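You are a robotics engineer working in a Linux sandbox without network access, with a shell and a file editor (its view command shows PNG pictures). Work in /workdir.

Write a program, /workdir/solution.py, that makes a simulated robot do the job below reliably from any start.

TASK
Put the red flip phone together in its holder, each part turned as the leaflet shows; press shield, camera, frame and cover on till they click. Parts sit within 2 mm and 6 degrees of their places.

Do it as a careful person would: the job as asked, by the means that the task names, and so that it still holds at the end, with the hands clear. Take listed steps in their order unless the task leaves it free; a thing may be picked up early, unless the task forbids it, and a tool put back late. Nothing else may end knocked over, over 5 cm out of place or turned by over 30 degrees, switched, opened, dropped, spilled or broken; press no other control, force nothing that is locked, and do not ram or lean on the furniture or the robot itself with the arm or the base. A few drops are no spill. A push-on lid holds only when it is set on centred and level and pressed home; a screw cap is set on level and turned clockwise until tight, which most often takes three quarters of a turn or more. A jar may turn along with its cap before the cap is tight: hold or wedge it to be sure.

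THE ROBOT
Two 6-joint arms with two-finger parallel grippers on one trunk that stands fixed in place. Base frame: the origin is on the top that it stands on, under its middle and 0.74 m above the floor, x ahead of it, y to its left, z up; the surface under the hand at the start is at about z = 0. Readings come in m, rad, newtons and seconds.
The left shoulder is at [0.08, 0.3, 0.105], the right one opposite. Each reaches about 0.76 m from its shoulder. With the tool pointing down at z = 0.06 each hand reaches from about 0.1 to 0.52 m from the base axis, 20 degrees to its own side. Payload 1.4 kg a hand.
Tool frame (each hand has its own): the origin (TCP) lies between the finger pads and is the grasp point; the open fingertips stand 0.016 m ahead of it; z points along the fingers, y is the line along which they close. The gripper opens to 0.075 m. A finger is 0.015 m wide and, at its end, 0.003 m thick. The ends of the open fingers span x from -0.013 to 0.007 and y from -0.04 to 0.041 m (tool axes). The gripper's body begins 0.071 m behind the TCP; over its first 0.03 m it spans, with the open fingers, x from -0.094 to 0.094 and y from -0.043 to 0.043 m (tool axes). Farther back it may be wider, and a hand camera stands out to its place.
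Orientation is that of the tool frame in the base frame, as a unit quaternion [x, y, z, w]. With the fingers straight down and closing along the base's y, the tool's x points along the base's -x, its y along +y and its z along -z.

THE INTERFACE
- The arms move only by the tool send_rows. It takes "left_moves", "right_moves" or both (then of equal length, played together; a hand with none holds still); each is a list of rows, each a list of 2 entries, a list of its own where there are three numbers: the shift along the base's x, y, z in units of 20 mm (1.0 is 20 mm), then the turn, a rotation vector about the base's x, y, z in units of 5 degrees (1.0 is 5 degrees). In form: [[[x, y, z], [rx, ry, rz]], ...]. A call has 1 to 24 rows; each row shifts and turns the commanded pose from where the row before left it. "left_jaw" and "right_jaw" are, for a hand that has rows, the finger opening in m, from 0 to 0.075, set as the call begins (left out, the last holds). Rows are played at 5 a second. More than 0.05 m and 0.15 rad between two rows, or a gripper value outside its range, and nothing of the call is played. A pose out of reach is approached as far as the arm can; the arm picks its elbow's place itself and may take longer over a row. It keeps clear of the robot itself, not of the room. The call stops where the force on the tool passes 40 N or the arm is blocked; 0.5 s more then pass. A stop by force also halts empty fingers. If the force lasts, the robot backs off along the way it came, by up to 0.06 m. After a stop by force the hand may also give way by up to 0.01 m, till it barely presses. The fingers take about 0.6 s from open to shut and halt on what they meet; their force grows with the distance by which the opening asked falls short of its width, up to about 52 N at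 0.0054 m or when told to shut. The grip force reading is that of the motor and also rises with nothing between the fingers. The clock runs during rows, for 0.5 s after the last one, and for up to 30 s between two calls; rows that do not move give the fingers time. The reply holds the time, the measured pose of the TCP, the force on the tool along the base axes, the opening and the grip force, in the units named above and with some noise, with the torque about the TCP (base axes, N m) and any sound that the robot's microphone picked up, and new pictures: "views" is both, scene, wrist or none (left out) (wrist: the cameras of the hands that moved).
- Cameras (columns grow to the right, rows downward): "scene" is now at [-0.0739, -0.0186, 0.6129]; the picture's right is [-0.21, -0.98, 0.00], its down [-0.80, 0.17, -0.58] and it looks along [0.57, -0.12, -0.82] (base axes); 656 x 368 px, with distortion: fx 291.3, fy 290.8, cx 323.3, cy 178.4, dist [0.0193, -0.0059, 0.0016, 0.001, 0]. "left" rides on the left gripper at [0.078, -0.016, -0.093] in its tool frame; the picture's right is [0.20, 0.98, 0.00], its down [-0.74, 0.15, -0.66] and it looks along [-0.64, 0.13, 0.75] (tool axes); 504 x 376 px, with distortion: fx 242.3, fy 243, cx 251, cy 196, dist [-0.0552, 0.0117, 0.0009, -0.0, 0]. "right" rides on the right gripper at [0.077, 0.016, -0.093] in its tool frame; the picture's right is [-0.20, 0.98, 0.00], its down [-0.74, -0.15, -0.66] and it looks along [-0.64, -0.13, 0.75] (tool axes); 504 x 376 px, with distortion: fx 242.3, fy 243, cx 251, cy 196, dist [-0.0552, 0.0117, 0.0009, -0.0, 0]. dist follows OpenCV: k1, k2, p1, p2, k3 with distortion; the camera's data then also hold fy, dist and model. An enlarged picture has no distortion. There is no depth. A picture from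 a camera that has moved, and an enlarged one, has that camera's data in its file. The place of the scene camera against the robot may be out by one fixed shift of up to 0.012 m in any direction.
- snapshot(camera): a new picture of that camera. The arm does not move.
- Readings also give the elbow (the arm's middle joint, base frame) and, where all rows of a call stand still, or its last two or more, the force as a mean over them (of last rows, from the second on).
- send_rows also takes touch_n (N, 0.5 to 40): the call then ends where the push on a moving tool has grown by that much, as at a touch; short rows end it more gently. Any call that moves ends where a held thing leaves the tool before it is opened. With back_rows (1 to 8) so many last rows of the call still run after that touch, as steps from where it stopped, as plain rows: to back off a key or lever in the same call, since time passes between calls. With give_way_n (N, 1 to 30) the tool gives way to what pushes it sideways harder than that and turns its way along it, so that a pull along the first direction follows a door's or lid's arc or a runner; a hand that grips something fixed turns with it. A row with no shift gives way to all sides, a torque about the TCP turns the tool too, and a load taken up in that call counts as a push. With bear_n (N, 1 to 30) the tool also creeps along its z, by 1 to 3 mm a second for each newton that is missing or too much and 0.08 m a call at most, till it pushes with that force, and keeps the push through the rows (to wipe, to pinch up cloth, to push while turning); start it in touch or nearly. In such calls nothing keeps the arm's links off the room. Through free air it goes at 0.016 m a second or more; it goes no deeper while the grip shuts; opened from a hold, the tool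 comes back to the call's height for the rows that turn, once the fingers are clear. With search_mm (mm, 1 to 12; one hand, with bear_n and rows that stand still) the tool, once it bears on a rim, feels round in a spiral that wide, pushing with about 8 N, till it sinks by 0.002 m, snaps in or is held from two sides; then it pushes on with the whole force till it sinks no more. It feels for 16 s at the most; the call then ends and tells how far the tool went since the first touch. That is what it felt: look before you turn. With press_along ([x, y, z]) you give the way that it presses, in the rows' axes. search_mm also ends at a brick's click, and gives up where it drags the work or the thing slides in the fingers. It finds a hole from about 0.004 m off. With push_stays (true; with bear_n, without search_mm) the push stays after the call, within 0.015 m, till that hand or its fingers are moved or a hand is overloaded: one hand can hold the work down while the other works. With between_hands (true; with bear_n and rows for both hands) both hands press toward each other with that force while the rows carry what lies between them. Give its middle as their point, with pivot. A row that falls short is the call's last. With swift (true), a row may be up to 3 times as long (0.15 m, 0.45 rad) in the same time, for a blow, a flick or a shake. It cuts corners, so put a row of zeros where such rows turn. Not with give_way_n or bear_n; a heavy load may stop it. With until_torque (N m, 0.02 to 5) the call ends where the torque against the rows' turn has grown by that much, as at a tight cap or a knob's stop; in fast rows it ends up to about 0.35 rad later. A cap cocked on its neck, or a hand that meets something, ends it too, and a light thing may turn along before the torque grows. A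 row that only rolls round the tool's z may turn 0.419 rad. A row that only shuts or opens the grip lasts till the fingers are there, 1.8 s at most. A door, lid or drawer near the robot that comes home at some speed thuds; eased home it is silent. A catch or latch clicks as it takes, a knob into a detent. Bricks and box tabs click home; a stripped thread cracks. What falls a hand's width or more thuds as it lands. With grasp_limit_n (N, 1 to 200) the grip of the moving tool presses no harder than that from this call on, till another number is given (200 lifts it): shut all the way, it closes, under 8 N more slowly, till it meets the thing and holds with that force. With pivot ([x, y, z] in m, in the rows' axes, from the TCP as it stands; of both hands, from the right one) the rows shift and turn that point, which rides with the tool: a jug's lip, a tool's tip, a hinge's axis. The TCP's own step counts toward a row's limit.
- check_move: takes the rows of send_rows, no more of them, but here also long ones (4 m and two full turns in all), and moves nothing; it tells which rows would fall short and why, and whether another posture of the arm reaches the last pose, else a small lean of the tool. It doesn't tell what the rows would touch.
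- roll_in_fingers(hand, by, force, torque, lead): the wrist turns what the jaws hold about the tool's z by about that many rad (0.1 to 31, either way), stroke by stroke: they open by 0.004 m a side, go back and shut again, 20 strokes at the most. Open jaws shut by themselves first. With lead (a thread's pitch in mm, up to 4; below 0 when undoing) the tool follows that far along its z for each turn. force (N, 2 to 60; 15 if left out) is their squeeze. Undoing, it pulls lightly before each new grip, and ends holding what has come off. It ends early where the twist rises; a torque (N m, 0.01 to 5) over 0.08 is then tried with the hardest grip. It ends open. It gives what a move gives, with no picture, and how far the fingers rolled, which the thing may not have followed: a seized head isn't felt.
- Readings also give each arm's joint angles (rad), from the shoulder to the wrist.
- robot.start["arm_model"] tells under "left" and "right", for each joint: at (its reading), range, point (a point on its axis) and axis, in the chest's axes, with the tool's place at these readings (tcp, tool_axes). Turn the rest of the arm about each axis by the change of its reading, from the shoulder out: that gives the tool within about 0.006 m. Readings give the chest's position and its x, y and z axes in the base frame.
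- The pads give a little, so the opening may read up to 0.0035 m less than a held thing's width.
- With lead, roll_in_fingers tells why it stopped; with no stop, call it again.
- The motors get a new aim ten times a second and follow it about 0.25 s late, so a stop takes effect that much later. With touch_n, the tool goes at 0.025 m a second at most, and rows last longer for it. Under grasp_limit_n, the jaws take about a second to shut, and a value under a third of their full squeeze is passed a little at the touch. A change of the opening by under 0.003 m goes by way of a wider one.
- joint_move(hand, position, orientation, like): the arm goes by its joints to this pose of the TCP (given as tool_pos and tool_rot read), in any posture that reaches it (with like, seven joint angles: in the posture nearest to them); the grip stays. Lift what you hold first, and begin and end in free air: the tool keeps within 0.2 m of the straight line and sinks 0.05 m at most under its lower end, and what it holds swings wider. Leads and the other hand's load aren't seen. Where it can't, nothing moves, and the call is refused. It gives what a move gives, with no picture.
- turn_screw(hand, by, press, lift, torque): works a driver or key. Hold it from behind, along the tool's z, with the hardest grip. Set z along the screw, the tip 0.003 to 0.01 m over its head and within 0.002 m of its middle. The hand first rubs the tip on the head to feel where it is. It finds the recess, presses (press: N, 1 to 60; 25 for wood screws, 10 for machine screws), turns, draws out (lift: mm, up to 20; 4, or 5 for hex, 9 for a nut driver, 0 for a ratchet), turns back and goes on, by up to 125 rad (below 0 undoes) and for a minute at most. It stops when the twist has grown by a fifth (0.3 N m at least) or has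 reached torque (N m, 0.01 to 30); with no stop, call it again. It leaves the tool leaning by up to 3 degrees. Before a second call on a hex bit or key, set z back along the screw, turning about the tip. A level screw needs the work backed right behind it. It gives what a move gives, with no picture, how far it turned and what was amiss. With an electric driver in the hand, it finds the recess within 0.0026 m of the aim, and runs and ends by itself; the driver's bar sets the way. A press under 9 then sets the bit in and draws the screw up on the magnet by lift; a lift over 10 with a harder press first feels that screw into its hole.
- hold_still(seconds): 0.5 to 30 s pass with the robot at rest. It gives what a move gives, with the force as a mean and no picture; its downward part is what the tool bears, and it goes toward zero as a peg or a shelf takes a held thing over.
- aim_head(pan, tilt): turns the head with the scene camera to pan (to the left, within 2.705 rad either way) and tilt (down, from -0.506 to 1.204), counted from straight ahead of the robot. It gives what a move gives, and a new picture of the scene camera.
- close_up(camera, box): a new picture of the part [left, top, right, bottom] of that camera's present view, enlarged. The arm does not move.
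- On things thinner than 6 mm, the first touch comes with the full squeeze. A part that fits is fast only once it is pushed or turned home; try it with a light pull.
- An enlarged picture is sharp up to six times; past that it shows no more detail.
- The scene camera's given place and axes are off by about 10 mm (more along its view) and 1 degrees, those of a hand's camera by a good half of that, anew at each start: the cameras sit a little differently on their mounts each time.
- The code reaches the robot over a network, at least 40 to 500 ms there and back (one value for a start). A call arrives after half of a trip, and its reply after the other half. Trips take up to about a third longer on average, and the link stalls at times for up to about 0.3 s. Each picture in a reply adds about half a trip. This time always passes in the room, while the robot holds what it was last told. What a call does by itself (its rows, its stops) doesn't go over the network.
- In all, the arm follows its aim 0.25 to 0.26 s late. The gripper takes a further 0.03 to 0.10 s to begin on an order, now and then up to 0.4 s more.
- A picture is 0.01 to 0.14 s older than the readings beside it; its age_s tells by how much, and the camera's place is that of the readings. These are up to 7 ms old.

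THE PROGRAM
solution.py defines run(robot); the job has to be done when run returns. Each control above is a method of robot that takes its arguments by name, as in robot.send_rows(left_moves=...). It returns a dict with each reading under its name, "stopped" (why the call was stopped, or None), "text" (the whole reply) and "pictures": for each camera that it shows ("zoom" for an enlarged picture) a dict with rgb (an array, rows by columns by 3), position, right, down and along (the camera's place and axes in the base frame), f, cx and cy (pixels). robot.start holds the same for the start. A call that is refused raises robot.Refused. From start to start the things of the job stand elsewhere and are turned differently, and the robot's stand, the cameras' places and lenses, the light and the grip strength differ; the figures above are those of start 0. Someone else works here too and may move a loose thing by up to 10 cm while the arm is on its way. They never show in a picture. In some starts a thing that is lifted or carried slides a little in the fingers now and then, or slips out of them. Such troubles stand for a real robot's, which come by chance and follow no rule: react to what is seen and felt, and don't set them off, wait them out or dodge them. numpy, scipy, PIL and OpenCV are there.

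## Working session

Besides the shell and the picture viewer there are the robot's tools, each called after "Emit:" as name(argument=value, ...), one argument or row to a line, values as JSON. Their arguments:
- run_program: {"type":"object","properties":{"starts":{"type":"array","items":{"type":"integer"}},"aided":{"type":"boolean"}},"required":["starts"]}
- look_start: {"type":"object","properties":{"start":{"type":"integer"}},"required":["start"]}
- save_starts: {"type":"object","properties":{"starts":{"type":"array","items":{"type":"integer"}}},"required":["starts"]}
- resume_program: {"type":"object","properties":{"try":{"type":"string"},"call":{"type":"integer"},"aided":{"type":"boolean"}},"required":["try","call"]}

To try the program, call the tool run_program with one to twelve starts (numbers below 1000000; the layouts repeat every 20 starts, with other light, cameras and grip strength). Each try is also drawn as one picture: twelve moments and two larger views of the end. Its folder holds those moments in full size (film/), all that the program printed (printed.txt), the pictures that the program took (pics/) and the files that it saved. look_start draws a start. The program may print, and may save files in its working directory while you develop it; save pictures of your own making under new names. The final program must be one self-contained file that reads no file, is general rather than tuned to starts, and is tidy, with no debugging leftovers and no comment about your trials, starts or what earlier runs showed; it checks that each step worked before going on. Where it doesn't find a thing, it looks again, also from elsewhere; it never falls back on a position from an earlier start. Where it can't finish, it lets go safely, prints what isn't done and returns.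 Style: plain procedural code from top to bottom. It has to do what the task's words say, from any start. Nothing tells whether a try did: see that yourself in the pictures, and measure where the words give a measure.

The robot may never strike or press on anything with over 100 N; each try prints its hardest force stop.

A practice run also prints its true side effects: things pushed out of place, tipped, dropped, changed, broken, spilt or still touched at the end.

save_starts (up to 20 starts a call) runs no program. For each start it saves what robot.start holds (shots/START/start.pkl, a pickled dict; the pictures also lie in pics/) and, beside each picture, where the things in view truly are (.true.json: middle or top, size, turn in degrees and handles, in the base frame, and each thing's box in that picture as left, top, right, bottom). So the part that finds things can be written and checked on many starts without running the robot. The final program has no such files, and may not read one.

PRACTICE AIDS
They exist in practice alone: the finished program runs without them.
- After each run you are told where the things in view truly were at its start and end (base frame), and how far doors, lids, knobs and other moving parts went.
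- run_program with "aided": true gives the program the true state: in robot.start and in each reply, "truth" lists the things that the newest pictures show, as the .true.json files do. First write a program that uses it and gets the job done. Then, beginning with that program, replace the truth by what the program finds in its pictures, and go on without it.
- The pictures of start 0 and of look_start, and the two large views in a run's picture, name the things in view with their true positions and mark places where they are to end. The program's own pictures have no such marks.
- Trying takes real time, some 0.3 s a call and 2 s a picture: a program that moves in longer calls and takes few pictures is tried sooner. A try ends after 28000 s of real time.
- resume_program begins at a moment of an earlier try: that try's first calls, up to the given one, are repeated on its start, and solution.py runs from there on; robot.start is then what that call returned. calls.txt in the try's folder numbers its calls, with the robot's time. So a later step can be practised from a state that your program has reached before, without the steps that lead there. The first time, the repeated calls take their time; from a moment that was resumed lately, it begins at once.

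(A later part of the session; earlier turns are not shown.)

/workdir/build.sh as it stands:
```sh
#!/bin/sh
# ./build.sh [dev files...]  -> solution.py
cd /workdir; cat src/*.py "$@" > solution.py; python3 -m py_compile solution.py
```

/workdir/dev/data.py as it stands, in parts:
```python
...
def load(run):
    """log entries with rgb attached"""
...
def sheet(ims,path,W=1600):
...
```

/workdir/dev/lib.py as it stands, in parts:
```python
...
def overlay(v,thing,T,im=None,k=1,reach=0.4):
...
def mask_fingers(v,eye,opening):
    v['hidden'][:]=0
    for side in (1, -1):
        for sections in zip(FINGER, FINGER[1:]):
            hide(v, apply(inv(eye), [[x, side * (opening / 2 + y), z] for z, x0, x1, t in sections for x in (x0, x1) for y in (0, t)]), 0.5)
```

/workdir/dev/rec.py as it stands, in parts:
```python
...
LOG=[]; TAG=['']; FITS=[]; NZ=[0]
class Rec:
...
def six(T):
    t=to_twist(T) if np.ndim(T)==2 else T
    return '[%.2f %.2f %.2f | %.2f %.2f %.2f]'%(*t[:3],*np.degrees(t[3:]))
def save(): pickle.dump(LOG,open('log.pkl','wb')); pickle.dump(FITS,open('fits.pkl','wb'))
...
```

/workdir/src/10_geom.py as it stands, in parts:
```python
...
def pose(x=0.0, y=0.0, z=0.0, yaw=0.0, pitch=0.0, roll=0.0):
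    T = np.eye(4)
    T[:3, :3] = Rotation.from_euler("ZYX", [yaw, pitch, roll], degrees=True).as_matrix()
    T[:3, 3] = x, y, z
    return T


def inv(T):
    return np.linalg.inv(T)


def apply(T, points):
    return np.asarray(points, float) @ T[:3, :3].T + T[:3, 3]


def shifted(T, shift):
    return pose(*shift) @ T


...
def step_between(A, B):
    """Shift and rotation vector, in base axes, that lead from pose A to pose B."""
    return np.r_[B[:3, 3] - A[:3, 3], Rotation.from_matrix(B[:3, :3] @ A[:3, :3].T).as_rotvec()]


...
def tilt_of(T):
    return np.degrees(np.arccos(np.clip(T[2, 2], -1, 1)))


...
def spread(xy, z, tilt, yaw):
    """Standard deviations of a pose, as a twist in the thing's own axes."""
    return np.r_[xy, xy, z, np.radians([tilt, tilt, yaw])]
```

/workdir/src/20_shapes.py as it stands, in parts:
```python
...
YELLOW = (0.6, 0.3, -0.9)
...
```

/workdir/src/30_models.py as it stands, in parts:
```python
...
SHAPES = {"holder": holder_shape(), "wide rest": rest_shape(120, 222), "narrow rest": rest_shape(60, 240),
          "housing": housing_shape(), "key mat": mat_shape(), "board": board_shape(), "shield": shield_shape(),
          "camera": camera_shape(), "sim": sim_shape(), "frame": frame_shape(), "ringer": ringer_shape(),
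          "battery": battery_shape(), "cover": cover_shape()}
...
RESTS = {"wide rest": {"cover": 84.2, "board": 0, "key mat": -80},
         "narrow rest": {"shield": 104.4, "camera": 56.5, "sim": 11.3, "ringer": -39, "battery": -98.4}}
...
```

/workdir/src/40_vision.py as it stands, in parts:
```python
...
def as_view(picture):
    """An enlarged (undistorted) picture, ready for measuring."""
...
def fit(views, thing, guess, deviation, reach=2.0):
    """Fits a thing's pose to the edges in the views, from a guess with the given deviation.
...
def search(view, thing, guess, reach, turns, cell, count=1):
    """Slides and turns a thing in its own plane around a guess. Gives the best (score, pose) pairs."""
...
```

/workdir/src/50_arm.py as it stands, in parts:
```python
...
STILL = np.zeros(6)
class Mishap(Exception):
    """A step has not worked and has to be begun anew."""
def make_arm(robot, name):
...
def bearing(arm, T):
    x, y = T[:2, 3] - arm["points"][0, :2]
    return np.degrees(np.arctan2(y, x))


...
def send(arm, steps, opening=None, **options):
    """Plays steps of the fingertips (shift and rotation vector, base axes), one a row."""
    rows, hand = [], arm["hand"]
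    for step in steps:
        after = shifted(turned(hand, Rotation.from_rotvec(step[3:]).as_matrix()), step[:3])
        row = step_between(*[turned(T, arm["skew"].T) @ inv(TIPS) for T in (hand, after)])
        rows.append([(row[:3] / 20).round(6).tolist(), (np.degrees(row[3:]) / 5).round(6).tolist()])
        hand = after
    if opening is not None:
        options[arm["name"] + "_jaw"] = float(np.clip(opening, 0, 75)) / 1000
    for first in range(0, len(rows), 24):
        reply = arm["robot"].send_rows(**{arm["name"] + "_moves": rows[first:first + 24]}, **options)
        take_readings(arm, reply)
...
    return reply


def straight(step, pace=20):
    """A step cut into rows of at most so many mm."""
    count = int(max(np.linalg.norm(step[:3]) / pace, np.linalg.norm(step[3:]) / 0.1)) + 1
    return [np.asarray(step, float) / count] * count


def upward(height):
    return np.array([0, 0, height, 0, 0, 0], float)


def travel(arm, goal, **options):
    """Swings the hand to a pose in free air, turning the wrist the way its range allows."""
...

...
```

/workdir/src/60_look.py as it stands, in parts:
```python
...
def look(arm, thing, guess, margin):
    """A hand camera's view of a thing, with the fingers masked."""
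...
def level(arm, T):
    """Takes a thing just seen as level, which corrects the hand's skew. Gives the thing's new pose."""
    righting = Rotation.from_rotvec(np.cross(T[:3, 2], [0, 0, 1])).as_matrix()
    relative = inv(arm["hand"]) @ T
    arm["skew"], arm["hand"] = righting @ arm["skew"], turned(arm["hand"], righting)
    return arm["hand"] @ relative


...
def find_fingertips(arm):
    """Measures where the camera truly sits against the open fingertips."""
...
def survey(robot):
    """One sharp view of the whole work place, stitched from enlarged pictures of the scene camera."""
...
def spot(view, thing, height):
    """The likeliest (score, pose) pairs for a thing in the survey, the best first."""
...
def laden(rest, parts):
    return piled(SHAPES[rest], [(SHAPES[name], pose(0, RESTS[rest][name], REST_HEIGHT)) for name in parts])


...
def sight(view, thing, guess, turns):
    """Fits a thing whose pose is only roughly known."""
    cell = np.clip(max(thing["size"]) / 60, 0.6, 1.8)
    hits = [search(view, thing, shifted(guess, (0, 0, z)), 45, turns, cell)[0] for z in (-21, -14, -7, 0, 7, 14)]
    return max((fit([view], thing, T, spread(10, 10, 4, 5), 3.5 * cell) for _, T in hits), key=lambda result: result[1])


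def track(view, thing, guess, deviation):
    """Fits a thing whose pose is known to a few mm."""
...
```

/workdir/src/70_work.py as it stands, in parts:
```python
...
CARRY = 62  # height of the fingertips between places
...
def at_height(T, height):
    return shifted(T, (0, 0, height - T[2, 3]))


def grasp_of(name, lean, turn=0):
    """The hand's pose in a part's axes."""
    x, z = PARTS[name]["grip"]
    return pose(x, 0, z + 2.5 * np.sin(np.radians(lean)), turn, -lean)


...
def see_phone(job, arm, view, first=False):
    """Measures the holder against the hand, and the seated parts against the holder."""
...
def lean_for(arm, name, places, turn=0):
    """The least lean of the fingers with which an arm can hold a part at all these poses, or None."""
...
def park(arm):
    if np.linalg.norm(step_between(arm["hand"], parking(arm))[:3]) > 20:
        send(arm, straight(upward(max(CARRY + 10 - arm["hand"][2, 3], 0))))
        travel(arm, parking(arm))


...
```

View /workdir/tmp/a.png

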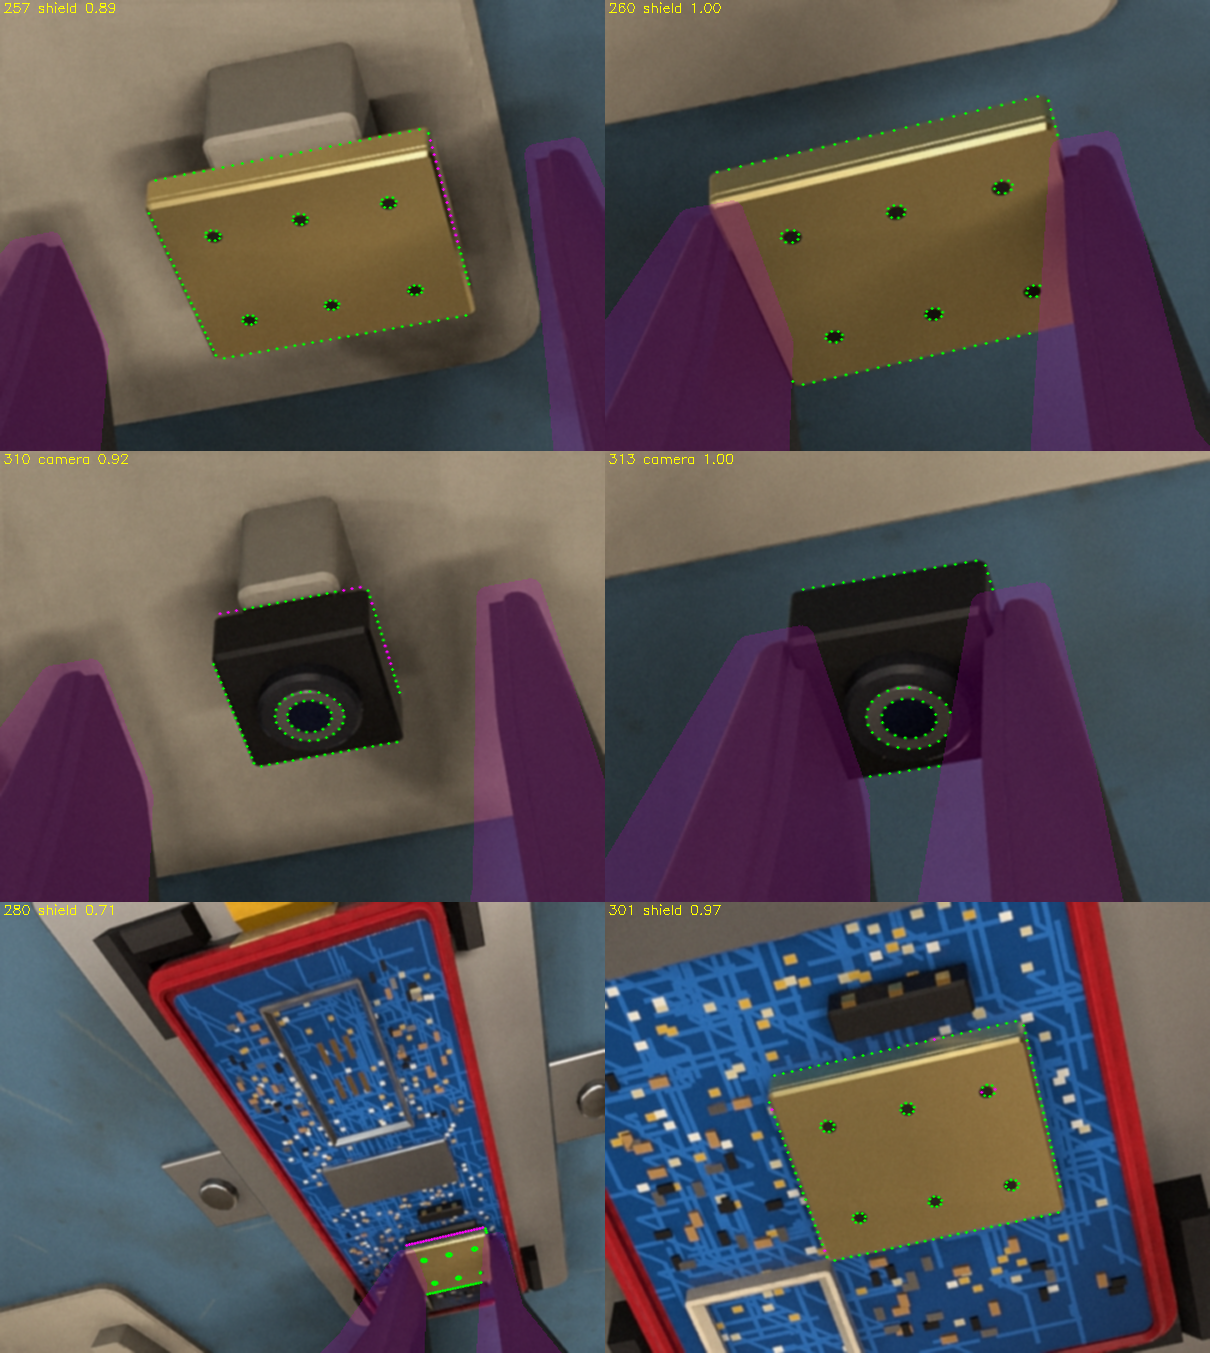

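```bash
cd /workdir; python3 - <<'E'
s=open('src/50_arm.py').read()
a=s.index('def settle(')
s=s[:a]+'''def settle(arm, step):
    """Makes a step by way of a point 14 mm over its end, so that every joint's slack lies the same way."""
    rock = np.r_[0, 0, 0, apply(pose(yaw=bearing(arm, arm["hand"])), [0.035, 0, -0.03])]
    lift = np.clip(step[2] + 14, 0, 11)
    return send(arm, [upward(lift), *straight(step + upward(14 - lift) + rock), STILL, -rock, STILL,
                      *map(upward, (-6, -3.5, -1.5, -1, -1, -1))])


'''
s=s.replace('''        if reply["stopped"]:
            raise Mishap(reply["stopped"])
''','''        if reply["stopped"] or "out of reach" in reply["text"]:
            raise Mishap(reply["stopped"] or "the arm fell short")
''')
open('src/50_arm.py','w').write(s)
E
cat > dev/e11.py <<'E'


def run(robot):
    robot=Rec(robot); out=open('out.txt','w'); DATA=[]
    def P(*a): print(len(LOG),*a,file=out,flush=True)
    try:
        w=survey(robot); th=SHAPES['holder']; H=spot(w,th,0)[0][1]
        H=search(w,dict(th,edges=th['edges'][th['edges'][:,6]==YELLOW[0]]),H,3,[0,180],0.8)[0][1]
        job=dict(holder=H,seated={'holder':np.eye(4)},arms=[make_arm(robot,n) for n in ('left','right')])
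        R={r:spot(w,laden(r,RESTS[r]),0)[0][1] for r in RESTS}
        for arm in job['arms']: find_fingertips(arm); arm['holder']=H; park(arm)
        for arm,r in zip(job['arms'],RESTS):
            l0=lean_for(arm,'housing',[H@pose(-20)])
            travel(arm,H@pose(-20,0,CARRY,0,-l0-4),opening=30)
            see_phone(job,arm,look(arm,th,arm['holder'],30),True)
            l0=max(lean_for(arm,'housing',[H@pose(-20)])-6,2)
            for lean,op in ((l0,30),(l0+10,30),(l0+10,0)):
                for h in (4,-2.5):
                    settle(arm,step_between(arm['hand'],arm['holder']@pose(-20,0,10+h,0,-lean)@pose(5)))
                    if h>0: send(arm,[STILL]*2,opening=op)
                    see_phone(job,arm,look(arm,th,arm['holder'],6))
                    M=inv(arm['holder'])@arm['hand']
                    P(arm['name'],'lean',lean,'op',op,'h',h,six(M),apply(M,[[-5,s*(op/2+1),0] for s in (1,-1)])[:,2]-10,'Fz',arm['force'][2],'%.2f'%FITS[-1]['share'])
            send(arm,straight(upward(45)))
            thing=laden(r,RESTS[r]); T=R[r]; first=True
            for name,y in RESTS[r].items():
                lean=lean_for(arm,name,[T@pose(0,y,13),H@pose(20)])
                g=pose(0,y,13)@grasp_of(name,lean)
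                travel(arm,at_height(T@g,CARRY),opening=SHAPES[name]['size'][1]+20)
                for h in (14,2,None):
                    v=look(arm,thing,T,30 if first else 5)
                    T,sh,_=sight(v,thing,T,range(-8,9,2)) if first else track(v,thing,T,spread(5,5,2,2))
                    first=False; tl=tilt_of(T); T=level(arm,T); P(name,h,'%.2f tilt %.2f'%(sh,tl),six(step_between(arm['hand'],T@g)))
                    d=dict(rest=r,name=name,h=h,T=T,hand=arm['hand'],eye=arm['eye'],opening=arm['opening'],n=v['n']); DATA.append(d)
                    if h: settle(arm,step_between(arm['hand'],shifted(T@g,(0,0,h))))
                    else: d['zoom']=look(arm,SHAPES[name],T@pose(0,y,13),9)['n']
                send(arm,straight(upward(30)))
            park(arm)
    except Exception: traceback.print_exc()
    save(); pickle.dump(DATA,open('data.pkl','wb'))
E
./build.sh dev/rec.py dev/e11.py
```

```text
(no output)
```

Emit:
run_program(
  starts=[9,13,5,6],
)

```text
start 9: the program ran to its end; ended at 188 s after 126 calls; force stops 0; side effects: none; picture: runs/019_start9/film.png
truly, at the start (base frame, m): flip phone housing middle [0.228, -0.077, 0.007], turned -72.0 degrees; key mat middle [0.368, 0.145, 0.015], turned -64.0 degrees; circuit board middle [0.332, 0.217, 0.015], turned -64.0 degrees; sim card middle [0.434, -0.24, 0.013], turned -100.0 degrees; ringer middle [0.425, -0.289, 0.015], turned -100.0 degrees; flat battery middle [0.414, -0.347, 0.016], turned -100.0 degrees; shield can middle [0.451, -0.148, 0.014], turned -100.0 degrees; camera module middle [0.442, -0.195, 0.016], turned -100.0 degrees; middle frame middle [0.249, -0.214, 0.005], turned -104.0 degrees; battery cover middle [0.295, 0.292, 0.015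], turned -64.0 degrees; narrow parts rest middle [0.432, -0.25, 0.007], turned -100.0 degrees; wide parts rest middle [0.332, 0.217, 0.007], turned -64.0 degrees; case hood middle [0.41, 0.515, 0.04], turned -90.0 degrees; leaflet middle [0.617, -0.047, 0.133], turned -90.0 degrees; contact plate middle [0.35, 0.635, 0.007], turned -90.0 degrees
truly, at the end (base frame, m): flip phone housing middle [0.228, -0.077, 0.007], turned -72.0 degrees; key mat middle [0.368, 0.145, 0.015], turned -64.0 degrees; circuit board middle [0.332, 0.217, 0.015], turned -64.0 degrees; sim card middle [0.434, -0.24, 0.013], turned -100.0 degrees; ringer middle [0.425, -0.289, 0.015], turned -100.0 degrees; flat battery middle [0.414, -0.347, 0.016], turned -100.0 degrees; shield can middle [0.451, -0.148, 0.014], turned -100.0 degrees; camera module middle [0.442, -0.195, 0.016], turned -100.0 degrees; middle frame middle [0.249, -0.214, 0.005], turned -104.0 degrees; battery cover middle [0.295, 0.292, 0.015], turned -64.0 degrees; wide parts rest middle [0.332, 0.217, 0.007], turned -64.0 degrees; case hood middle [0.41, 0.515, 0.04], turned -90.0 degrees; narrow parts rest middle [0.432, -0.25, 0.007], turned -100.0 degrees; contact plate middle [0.35, 0.635, 0.007], turned -90.0 degrees; usb board middle [0.46, 0.625, 0.02], turned -90.0 degrees; board rest middle [0.46, 0.625, 0.007], turned -90.0 degrees

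start 13: the program ran to its end; ended at 170 s after 123 calls; force stops 0; side effects: none; picture: runs/019_start13/film.png
truly, at the start (base frame, m): flip phone housing middle [0.288, -0.138, 0.007], turned -70.0 degrees; key mat middle [0.305, 0.186, 0.015], turned -84.0 degrees; circuit board middle [0.296, 0.266, 0.015], turned -84.0 degrees; sim card middle [0.425, -0.191, 0.013], turned -90.0 degrees; ringer middle [0.426, -0.241, 0.015], turned -90.0 degrees; flat battery middle [0.426, -0.3, 0.016], turned -90.0 degrees; shield can middle [0.424, -0.098, 0.014], turned -90.0 degrees; camera module middle [0.425, -0.146, 0.016], turned -90.0 degrees; middle frame middle [0.214, 0.041, 0.005], turned -162.0 degrees; battery cover middle [0.287, 0.349, 0.015], turned -84.0 degrees; narrow parts rest middle [0.425, -0.202, 0.007], turned -90.0 degrees; wide parts rest middle [0.296, 0.266, 0.007], turned -84.0 degrees; case hood middle [0.41, 0.565, 0.04], turned -90.0 degrees; leaflet middle [0.622, 0.016, 0.133], turned -89.0 degrees; board rest middle [0.46, 0.675, 0.007], turned -90.0 degrees; contact plate middle [0.35, 0.685, 0.007], turned -90.0 degrees
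truly, at the end (base frame, m): flip phone housing middle [0.288, -0.138, 0.007], turned -70.0 degrees; key mat middle [0.305, 0.186, 0.015], turned -84.0 degrees; circuit board middle [0.296, 0.266, 0.015], turned -84.0 degrees; sim card middle [0.425, -0.191, 0.013], turned -90.0 degrees; ringer middle [0.426, -0.241, 0.015], turned -90.0 degrees; flat battery middle [0.426, -0.3, 0.016], turned -90.0 degrees; shield can middle [0.424, -0.098, 0.014], turned -90.0 degrees; camera module middle [0.425, -0.146, 0.016], turned -90.0 degrees; middle frame middle [0.214, 0.041, 0.005], turned -162.0 degrees; battery cover middle [0.287, 0.349, 0.015], turned -84.0 degrees; wide parts rest middle [0.296, 0.266, 0.007], turned -84.0 degrees; narrow parts rest middle [0.425, -0.202, 0.007], turned -90.0 degrees; case hood middle [0.41, 0.565, 0.04], turned -90.0 degrees; usb board middle [0.46, 0.675, 0.02], turned -90.0 degrees; board rest middle [0.46, 0.675, 0.007], turned -90.0 degrees

start 5: the program ran to its end; ended at 200 s after 123 calls; force stops 0; side effects: none; picture: runs/019_start5/film.png
truly, at the start (base frame, m): flip phone housing middle [0.201, 0.073, 0.007], turned -92.0 degrees; key mat middle [0.359, 0.13, 0.015], turned -94.0 degrees; circuit board middle [0.364, 0.21, 0.015], turned -94.0 degrees; sim card middle [0.402, -0.22, 0.013], turned -89.0 degrees; ringer middle [0.402, -0.27, 0.015], turned -89.0 degrees; flat battery middle [0.403, -0.329, 0.016], turned -89.0 degrees; shield can middle [0.401, -0.127, 0.014], turned -89.0 degrees; camera module middle [0.401, -0.175, 0.016], turned -89.0 degrees; middle frame middle [0.273, -0.26, 0.005], turned 89.0 degrees; battery cover middle [0.37, 0.294, 0.015], turned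 -94.0 degrees; narrow parts rest middle [0.402, -0.231, 0.007], turned -89.0 degrees; wide parts rest middle [0.364, 0.21, 0.007], turned -94.0 degrees; case hood middle [0.36, 0.515, 0.04], turned -90.0 degrees; leaflet middle [0.568, 0.001, 0.133], turned -89.0 degrees; usb board middle [0.41, 0.625, 0.02], turned -90.0 degrees; board rest middle [0.41, 0.625, 0.007], turned -90.0 degrees
truly, at the end (base frame, m): flip phone housing middle [0.201, 0.073, 0.007], turned -92.0 degrees; key mat middle [0.359, 0.13, 0.015], turned -94.0 degrees; circuit board middle [0.364, 0.21, 0.015], turned -94.0 degrees; sim card middle [0.402, -0.22, 0.013], turned -89.0 degrees; ringer middle [0.402, -0.27, 0.015], turned -89.0 degrees; flat battery middle [0.403, -0.329, 0.016], turned -89.0 degrees; shield can middle [0.401, -0.127, 0.014], turned -89.0 degrees; camera module middle [0.401, -0.175, 0.016], turned -89.0 degrees; middle frame middle [0.273, -0.26, 0.005], turned 89.0 degrees; battery cover middle [0.37, 0.294, 0.015], turned -94.0 degrees; case hood middle [0.36, 0.515, 0.04], turned -90.0 degrees; wide parts rest middle [0.364, 0.21, 0.007], turned -94.0 degrees; narrow parts rest middle [0.402, -0.231, 0.007], turned -89.0 degrees; usb board middle [0.41, 0.625, 0.02], turned -90.0 degrees; board rest middle [0.41, 0.625, 0.007], turned -90.0 degrees

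start 6: the program ran to its end; ended at 196 s after 123 calls; force stops 0; side effects: none; picture: runs/019_start6/film.png
truly, at the start (base frame, m): flip phone housing middle [0.146, 0.069, 0.007], turned 121.0 degrees; key mat middle [0.349, 0.199, 0.015], turned -82.0 degrees; circuit board middle [0.338, 0.278, 0.015], turned -82.0 degrees; sim card middle [0.383, -0.115, 0.013], turned -85.0 degrees; ringer middle [0.388, -0.164, 0.015], turned -85.0 degrees; flat battery middle [0.393, -0.223, 0.016], turned -85.0 degrees; shield can middle [0.374, -0.022, 0.014], turned -85.0 degrees; middle frame middle [0.276, -0.074, 0.005], turned 176.0 degrees; battery cover middle [0.326, 0.361, 0.015], turned -82.0 degrees; wide parts rest middle [0.338, 0.278, 0.007], turned -82.0 degrees; narrow parts rest middle [0.384, -0.125, 0.007], turned -85.0 degrees; leaflet middle [0.569, 0.059, 0.133], turned -92.0 degrees; case hood middle [0.36, 0.615, 0.04], turned -90.0 degrees; usb board middle [0.41, 0.725, 0.02], turned -90.0 degrees; board rest middle [0.41, 0.725, 0.007], turned -90.0 degrees
truly, at the end (base frame, m): flip phone housing middle [0.146, 0.069, 0.007], turned 121.0 degrees; key mat middle [0.349, 0.199, 0.015], turned -82.0 degrees; circuit board middle [0.338, 0.278, 0.015], turned -82.0 degrees; sim card middle [0.383, -0.115, 0.013], turned -85.0 degrees; ringer middle [0.388, -0.164, 0.015], turned -85.0 degrees; flat battery middle [0.393, -0.223, 0.016], turned -85.0 degrees; shield can middle [0.374, -0.022, 0.014], turned -85.0 degrees; middle frame middle [0.276, -0.074, 0.005], turned 176.0 degrees; battery cover middle [0.326, 0.361, 0.015], turned -82.0 degrees; wide parts rest middle [0.338, 0.278, 0.007], turned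 -82.0 degrees; case hood middle [0.36, 0.615, 0.04], turned -90.0 degrees; narrow parts rest middle [0.384, -0.125, 0.007], turned -85.0 degrees; leaflet middle [0.569, 0.059, 0.133], turned -92.0 degrees
```

```bash
cd /workdir; for r in runs/019*; do echo $r; grep 'h -2.5' $r/out.txt; done; grep -v lean runs/019_start13/out.txt
```

```text
runs/019_start13
26 left lean 2 op 30 h -2.5 [-14.86 0.04 10.23 | -0.20 -1.44 0.19] [0.05 0.16] Fz 9.1 0.76
31 left lean 12 op 30 h -2.5 [-15.24 0.09 11.22 | -0.14 -11.96 -0.18] [0.15 0.21] Fz 10.1 0.82
36 left lean 12 op 0 h -2.5 [-15.55 1.21 11.27 | 0.31 -12.08 -0.10] [0.23 0.21] Fz 8.5 0.89
70 right lean 2 op 30 h -2.5 [-15.58 0.49 10.13 | 0.18 -1.80 0.19] [ 0.02 -0.08] Fz 5.6 0.81
75 right lean 12 op 30 h -2.5 [-15.26 -1.44 11.25 | -0.21 -12.08 -0.09] [0.14 0.25] Fz 9.5 0.88
80 right lean 12 op 0 h -2.5 [-15.04 1.31 11.03 | 0.04 -12.00 -0.05] [-0.01 -0.01] Fz 9.3 0.91
runs/019_start5
26 left lean 2 op 30 h -2.5 [-16.49 2.40 9.99 | 0.06 -1.45 0.06] [-0.13 -0.16] Fz 9.3 0.83
31 left lean 12 op 30 h -2.5 [-15.89 -0.90 10.96 | 0.10 -12.02 -0.42] [-0.04 -0.12] Fz 5.9 0.86
36 left lean 12 op 0 h -2.5 [-14.18 0.82 10.94 | 0.05 -12.10 0.13] [-0.11 -0.11] Fz 5.0 0.95
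70 right lean 2 op 30 h -2.5 [-14.55 0.58 10.35 | -0.06 -2.21 0.20] [0.14 0.18] Fz 8.6 0.82
75 right lean 12 op 30 h -2.5 [-15.59 -0.87 11.23 | 0.06 -12.16 0.04] [0.19 0.16] Fz 12.3 0.84
80 right lean 12 op 0 h -2.5 [-16.51 -0.79 11.18 | -0.09 -12.11 -0.10] [0.13 0.13] Fz 10.4 0.91
runs/019_start6
26 left lean 2 op 30 h -2.5 [-14.97 -0.20 10.03 | -0.28 -1.87 0.11] [-0.21 -0.05] Fz 8.5 0.86
31 left lean 12 op 30 h -2.5 [-15.00 0.51 11.03 | 0.11 -11.68 0.19] [ 0.05 -0.  ] Fz 9.6 0.87
36 left lean 12 op 0 h -2.5 [-15.17 0.16 11.05 | -0.13 -12.03 -0.13] [0.01 0.01] Fz 9.5 0.94
70 right lean 2 op 30 h -2.5 [-15.32 -0.26 10.13 | -0.01 -1.75 -0.10] [-0.03 -0.02] Fz 6.7 0.85
75 right lean 12 op 30 h -2.5 [-15.10 -0.11 11.04 | 0.34 -11.88 -0.06] [ 0.11 -0.08] Fz 6.0 0.87
80 right lean 12 op 0 h -2.5 [-17.32 -2.22 10.98 | -0.34 -11.67 0.26] [-0.04 -0.03] Fz 7.5 0.93
runs/019_start9
29 left lean 2 op 30 h -2.5 [-15.14 -1.36 10.07 | -0.11 -1.93 0.09] [-0.13 -0.07] Fz 8.1 0.81
34 left lean 12 op 30 h -2.5 [-14.21 -1.08 11.15 | -0.23 -12.15 -0.17] [0.04 0.16] Fz 9.4 0.87
39 left lean 12 op 0 h -2.5 [-14.60 0.14 11.04 | -0.13 -12.23 0.01] [-0.02 -0.01] Fz 8.3 0.92
73 right lean 2 op 30 h -2.5 [-15.76 -0.72 10.03 | -0.03 -1.85 -0.76] [-0.13 -0.12] Fz 7.0 0.86
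78 right lean 12 op 30 h -2.5 [-17.36 -0.85 11.14 | -0.27 -11.97 -0.07] [0.03 0.18] Fz 9.8 0.86
83 right lean 12 op 0 h -2.5 [-16.19 -1.74 10.97 | -0.02 -12.04 -0.18] [-0.07 -0.07] Fz 11.3 0.92
39 cover 14 0.98 tilt 1.01 [-15.56 -4.81 -50.11 | 0.56 0.29 -1.00]
41 cover 2 0.89 tilt 0.12 [2.99 1.45 -15.86 | 0.31 -0.44 0.68]
43 cover None 0.83 tilt 0.08 [-0.47 -0.60 -2.00 | -0.19 -0.19 0.59]
47 board 14 0.90 tilt 0.20 [4.19 1.69 -50.78 | 1.31 -0.71 0.08]
49 board 2 0.93 tilt 0.15 [0.81 -0.60 -15.84 | -1.25 0.18 -0.07]
51 board None 0.91 tilt 0.07 [0.58 -0.13 -1.57 | 0.25 -0.15 -0.83]
55 key mat 14 0.97 tilt 0.21 [5.80 3.06 -47.61 | 0.46 -0.54 0.91]
57 key mat 2 0.94 tilt 0.05 [-0.14 -3.62 -16.16 | -0.72 -0.15 -0.33]
59 key mat None 0.92 tilt 0.16 [-1.15 0.11 -1.84 | 0.04 -0.14 -0.12]
83 shield 14 0.91 tilt 0.79 [-20.49 18.05 -51.21 | -0.20 0.63 2.25]
85 shield 2 0.82 tilt 0.16 [4.62 -0.63 -7.92 | -0.13 -1.39 -0.37]
87 shield None 0.80 tilt 0.09 [-0.29 -0.63 -4.27 | -0.03 0.11 0.02]
91 camera 14 0.87 tilt 0.30 [1.27 0.82 -44.47 | 0.71 -0.40 0.17]
93 camera 2 0.87 tilt 0.21 [1.66 -1.13 -19.14 | -0.76 -0.25 0.27]
95 camera None 0.85 tilt 0.24 [-0.57 0.63 -2.59 | -0.20 0.01 -0.19]
99 sim 14 0.91 tilt 0.20 [0.79 0.31 -49.21 | 0.64 -0.28 0.10]
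101 sim 2 0.87 tilt 0.32 [0.04 -1.07 -19.08 | -1.04 -0.47 -0.05]
103 sim None 0.88 tilt 0.19 [0.09 0.61 -1.45 | 0.02 0.24 -0.22]
107 ringer 14 0.87 tilt 0.44 [0.85 1.75 -47.14 | 0.66 -0.88 0.46]
109 ringer 2 0.85 tilt 0.09 [3.36 -2.13 -19.33 | -0.98 -0.02 -0.26]
111 ringer None 0.83 tilt 0.18 [-0.18 0.50 -2.27 | 0.08 -0.05 0.01]
115 battery 14 0.90 tilt 0.61 [-1.89 -0.70 -46.51 | 0.50 0.06 0.18]
117 battery 2 0.93 tilt 0.36 [3.75 -1.96 -16.22 | -0.76 -0.07 -0.23]
119 battery None 0.94 tilt 0.18 [0.61 0.94 -1.94 | -0.05 0.01 -0.04]
```

```bash
cd /workdir/dev
cat pfit.py; cat > d19.py <<'E'
from lib import *
def zview(rd,n,cam):
    fs=sorted(glob.glob(rd+'/pics/*zoom.png'),key=lambda f:int(os.path.basename(f).split('_')[0]))
    j=json.load(open(fs[n][:-3]+'json')); j['rgb']=cv2.imread(fs[n])[:,:,::-1]
    return dict(as_view(j),camera=cam)
D=[]
for rd in sorted(glob.glob('/workdir/runs/019*')):
    for d in pickle.load(open(rd+'/data.pkl','rb')):
        if 'zoom' not in d: continue
        d['start']=rd.split('start')[-1]
        for k,n in (('wide','n'),('near','zoom')):
            d[k]=zview(rd,d[n],d['hand']@d['eye']); mask_fingers(d[k],d['eye'],d['opening'])
        D.append(d)
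if __name__=='__main__':
    for d in sorted(D,key=lambda d:d['name']):
        P=d['T']@pose(0,RESTS[d['rest']][d['name']],13)
        T,s,_=fit([d['near']],SHAPES[d['name']],P,spread(3,3,0.2,2),1)
        T2,s2,_=fit([d['near']],SHAPES[d['name']],P,spread(3,0.01,3,2),1)
        print(d['name'],d['start'],'%.2f'%s,six(inv(P)@T),'%.2f'%s2,six(inv(P)@T2))
    ims=[overlay(d['near'],SHAPES[d['name']],d['T']@pose(0,RESTS[d['rest']][d['name']],13)) for d in D if d['start']=='5' and d['name'] in ('key mat','sim','ringer','battery')]
    ims+=[overlay(d['wide'],laden(d['rest'],RESTS[d['rest']]),d['T']) for d in D if d['start']=='5' and d['name'] in ('key mat','camera')]
    sheet(ims,'/workdir/tmp/a.png')
E
python3 d19.py
```

```text
from lib import *
def mos(vs):
    return as_view(mosaic([dict(rgb=v['image'].astype(np.uint8),f=v['f'],cx=v['centre'][0],cy=v['centre'][1],position=v['camera'][:3,3]/1000,right=v['camera'][:3,0],down=v['camera'][:3,1],along=v['camera'][:3,2]) for v in vs]))
def pfit(build,groups,Ts,reaches=(1.5,1,0.7,0.5,0.4,0.3,0.3),sig=1.0,quiet=False,dev=spread(10,10,5,5)):
    vals={}
    def P(n,v): return vals.setdefault(n,v)
    build(P); names=list(vals); init=dict(vals); n=len(names); G=list(Ts); Ts=list(Ts)
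    for reach in reaches:
        th=build(P); E=th['edges']; D=[]
        for k in names:
            for eps in (1e-4,-1e-4):
                vals[k]+=eps; E2=build(P)['edges']; vals[k]-=eps
                if len(E2)==len(E): break
            D.append((E2[:,:3]-E[:,:3])/eps)
        D=np.array(D); th2=dict(th,edges=np.c_[E,np.arange(len(E))])
        H=np.zeros((n+6*len(Ts),)*2); g=np.zeros(len(H)); st=[]
        for i,vs in enumerate(groups):
            Ts[i],sh,_=fit(vs,th,Ts[i],dev,reach); rr=[]
            for v in vs:
                e=visible(v,th2,Ts[i])
                if not len(e): continue
                f,nr,ok,sc=match_edges(v,e,Ts[i],reach); err,J=edge_errors(v,e,Ts[i],f,nr)
                w=ok*np.maximum(1-(err/np.maximum(1.3*reach*sc,1.5))**2,0)**2/0.5**2
                A=np.zeros((len(e),len(H))); A[:,:n]=np.einsum('knc,nc->nk',D[:,e[:,10].astype(int)],J[:,:3]); A[:,n+6*i:n+6*i+6]=J
                H+=A.T@(A*w[:,None]); g+=A.T@(w*err); rr+=list(np.abs(err/sc)[ok])
            st.append('%.2f/%.3f'%(sh,np.median(rr) if rr else 9))
            H[n+6*i:n+6*i+6,n+6*i:n+6*i+6]+=np.diag(1/dev**2)
        H[:n,:n]+=np.eye(n)/sig**2; g[:n]+=np.array([init[k]-vals[k] for k in names])/sig**2
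        d=np.linalg.solve(H,g); C=np.sqrt(np.diag(np.linalg.inv(H)))
        for j,k in enumerate(names): vals[k]+=d[j]
        for i in range(len(Ts)): Ts[i]=Ts[i]@from_twist(d[n+6*i:n+6*i+6])
    if not quiet:
        print('  ',' '.join(st)); print('  ',' '.join('%s=%.2f%s'%(k,vals[k],'(%.2f)'%c if c>0.05 else '') for k,c in zip(names,C)))
    return build(P),Ts,vals
battery 13 1.00 [0.76 0.19 -0.07 | -0.07 0.11 -0.02] 1.00 [0.71 0.21 -0.00 | -0.13 0.18 -0.05]
battery 5 0.94 [0.52 0.20 0.21 | -0.01 0.17 -0.04] 0.94 [0.66 0.16 0.00 | -0.05 0.01 -0.05]
battery 6 0.86 [0.70 0.22 0.12 | -0.15 0.81 -0.04] 0.89 [0.82 0.19 0.00 | -0.37 0.85 -0.11]
battery 9 0.97 [0.58 0.30 0.08 | -0.02 0.19 0.02] 0.99 [0.64 0.28 0.00 | -0.08 0.17 0.01]
board 13 0.74 [0.23 0.21 0.01 | -0.04 0.02 -0.10] 0.73 [0.23 0.21 0.00 | -0.06 0.02 -0.10]
board 5 0.83 [0.28 0.19 -0.02 | 0.00 0.01 -0.09] 0.83 [0.27 0.18 -0.00 | -0.02 0.02 -0.09]
board 6 0.78 [0.26 0.15 0.19 | 0.02 0.06 -0.08] 0.78 [0.36 0.14 0.00 | 0.42 -0.04 -0.06]
board 9 0.71 [0.52 0.18 0.11 | -0.13 0.06 -0.10] 0.71 [0.62 0.19 0.00 | -0.01 0.02 -0.11]
camera 13 0.93 [1.59 -0.62 -1.34 | 0.03 0.20 0.19] 0.91 [0.29 -0.34 -0.00 | -0.31 2.17 -0.37]
camera 5 1.00 [2.30 -0.66 -2.27 | -0.16 0.07 -0.24] 0.88 [0.52 -0.49 -0.00 | -3.06 1.86 -2.12]
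camera 6 0.97 [3.26 -0.73 -2.12 | -0.13 0.16 -0.47] 0.88 [0.82 -0.56 -0.00 | -2.75 2.31 -2.48]
camera 9 1.00 [2.54 -0.60 -2.81 | -0.21 0.08 -0.32] 0.94 [0.36 -0.37 -0.00 | -2.68 2.02 -1.42]
cover 13 0.91 [-0.01 0.02 0.13 | -0.09 -0.02 -0.08] 0.91 [0.05 0.04 0.00 | 0.04 -0.12 -0.09]
cover 5 1.00 [0.05 -0.05 0.29 | -0.14 -0.05 -0.10] 1.00 [0.18 -0.02 0.00 | 0.08 -0.27 -0.11]
cover 6 0.98 [0.18 0.02 0.17 | -0.12 -0.08 -0.10] 0.99 [0.26 0.04 0.00 | -0.06 -0.21 -0.11]
cover 9 0.89 [-0.01 0.13 0.31 | -0.16 -0.02 -0.16] 0.89 [0.26 0.29 0.00 | -0.31 -0.23 -0.35]
key mat 13 0.92 [0.24 0.13 0.05 | -0.18 -0.08 -0.07] 0.92 [0.28 0.13 0.00 | -0.27 -0.13 -0.09]
key mat 5 0.98 [0.41 0.11 -0.04 | -0.20 -0.20 -0.09] 0.98 [0.38 0.10 -0.00 | -0.31 -0.20 -0.11]
key mat 6 0.96 [0.30 0.05 0.07 | -0.17 -0.15 -0.06] 0.96 [0.35 0.06 0.00 | -0.25 -0.21 -0.09]
key mat 9 0.88 [0.21 0.13 0.09 | -0.13 0.03 -0.11] 0.88 [0.31 0.15 0.00 | -0.14 -0.02 -0.12]
ringer 13 0.98 [0.12 0.33 1.10 | -0.03 0.08 -0.00] 1.00 [1.13 0.04 0.00 | -0.49 -0.62 -0.00]
ringer 5 0.98 [0.18 0.37 0.82 | -0.02 0.04 -0.00] 0.99 [0.82 0.18 0.00 | -0.52 -0.58 0.00]
ringer 6 0.95 [0.54 0.30 0.60 | -0.03 0.14 -0.00] 0.95 [1.20 0.18 0.00 | -0.31 -0.06 -0.00]
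ringer 9 0.22 [-0.12 -0.01 0.78 | 0.01 -0.00 -0.00] 0.24 [0.50 -0.17 0.00 | 0.85 -0.49 -0.00]
shield 13 0.36 [-0.82 -0.33 -0.31 | -0.02 0.02 -0.60] 0.36 [-1.30 -0.26 -0.00 | -0.14 2.02 -1.00]
shield 5 0.99 [1.38 -0.52 -1.61 | 0.05 0.51 0.12] 0.93 [0.19 -0.23 -0.00 | -0.05 2.89 -0.13]
shield 6 0.97 [2.00 -0.54 -1.40 | 0.04 0.66 0.04] 0.93 [0.46 -0.29 -0.00 | -0.11 2.23 -0.33]
shield 9 0.95 [2.08 -0.09 -2.05 | 0.04 0.32 0.04] 0.91 [0.58 0.30 -0.00 | -0.23 2.66 -0.34]
sim 13 1.00 [-0.24 0.15 0.87 | -0.04 0.19 0.18] 1.00 [0.51 -0.05 0.00 | -0.73 -0.23 0.14]
sim 5 0.92 [0.15 0.25 0.89 | 0.01 0.05 0.18] 0.92 [0.80 0.09 0.00 | -0.64 -0.63 0.21]
sim 6 0.93 [0.25 0.21 0.84 | -0.02 0.24 0.30] 0.93 [1.13 0.07 0.00 | -0.39 0.07 0.33]
sim 9 0.96 [0.14 0.09 0.78 | -0.00 0.06 0.08] 0.96 [0.70 -0.01 0.00 | -0.43 -0.44 0.08]
```

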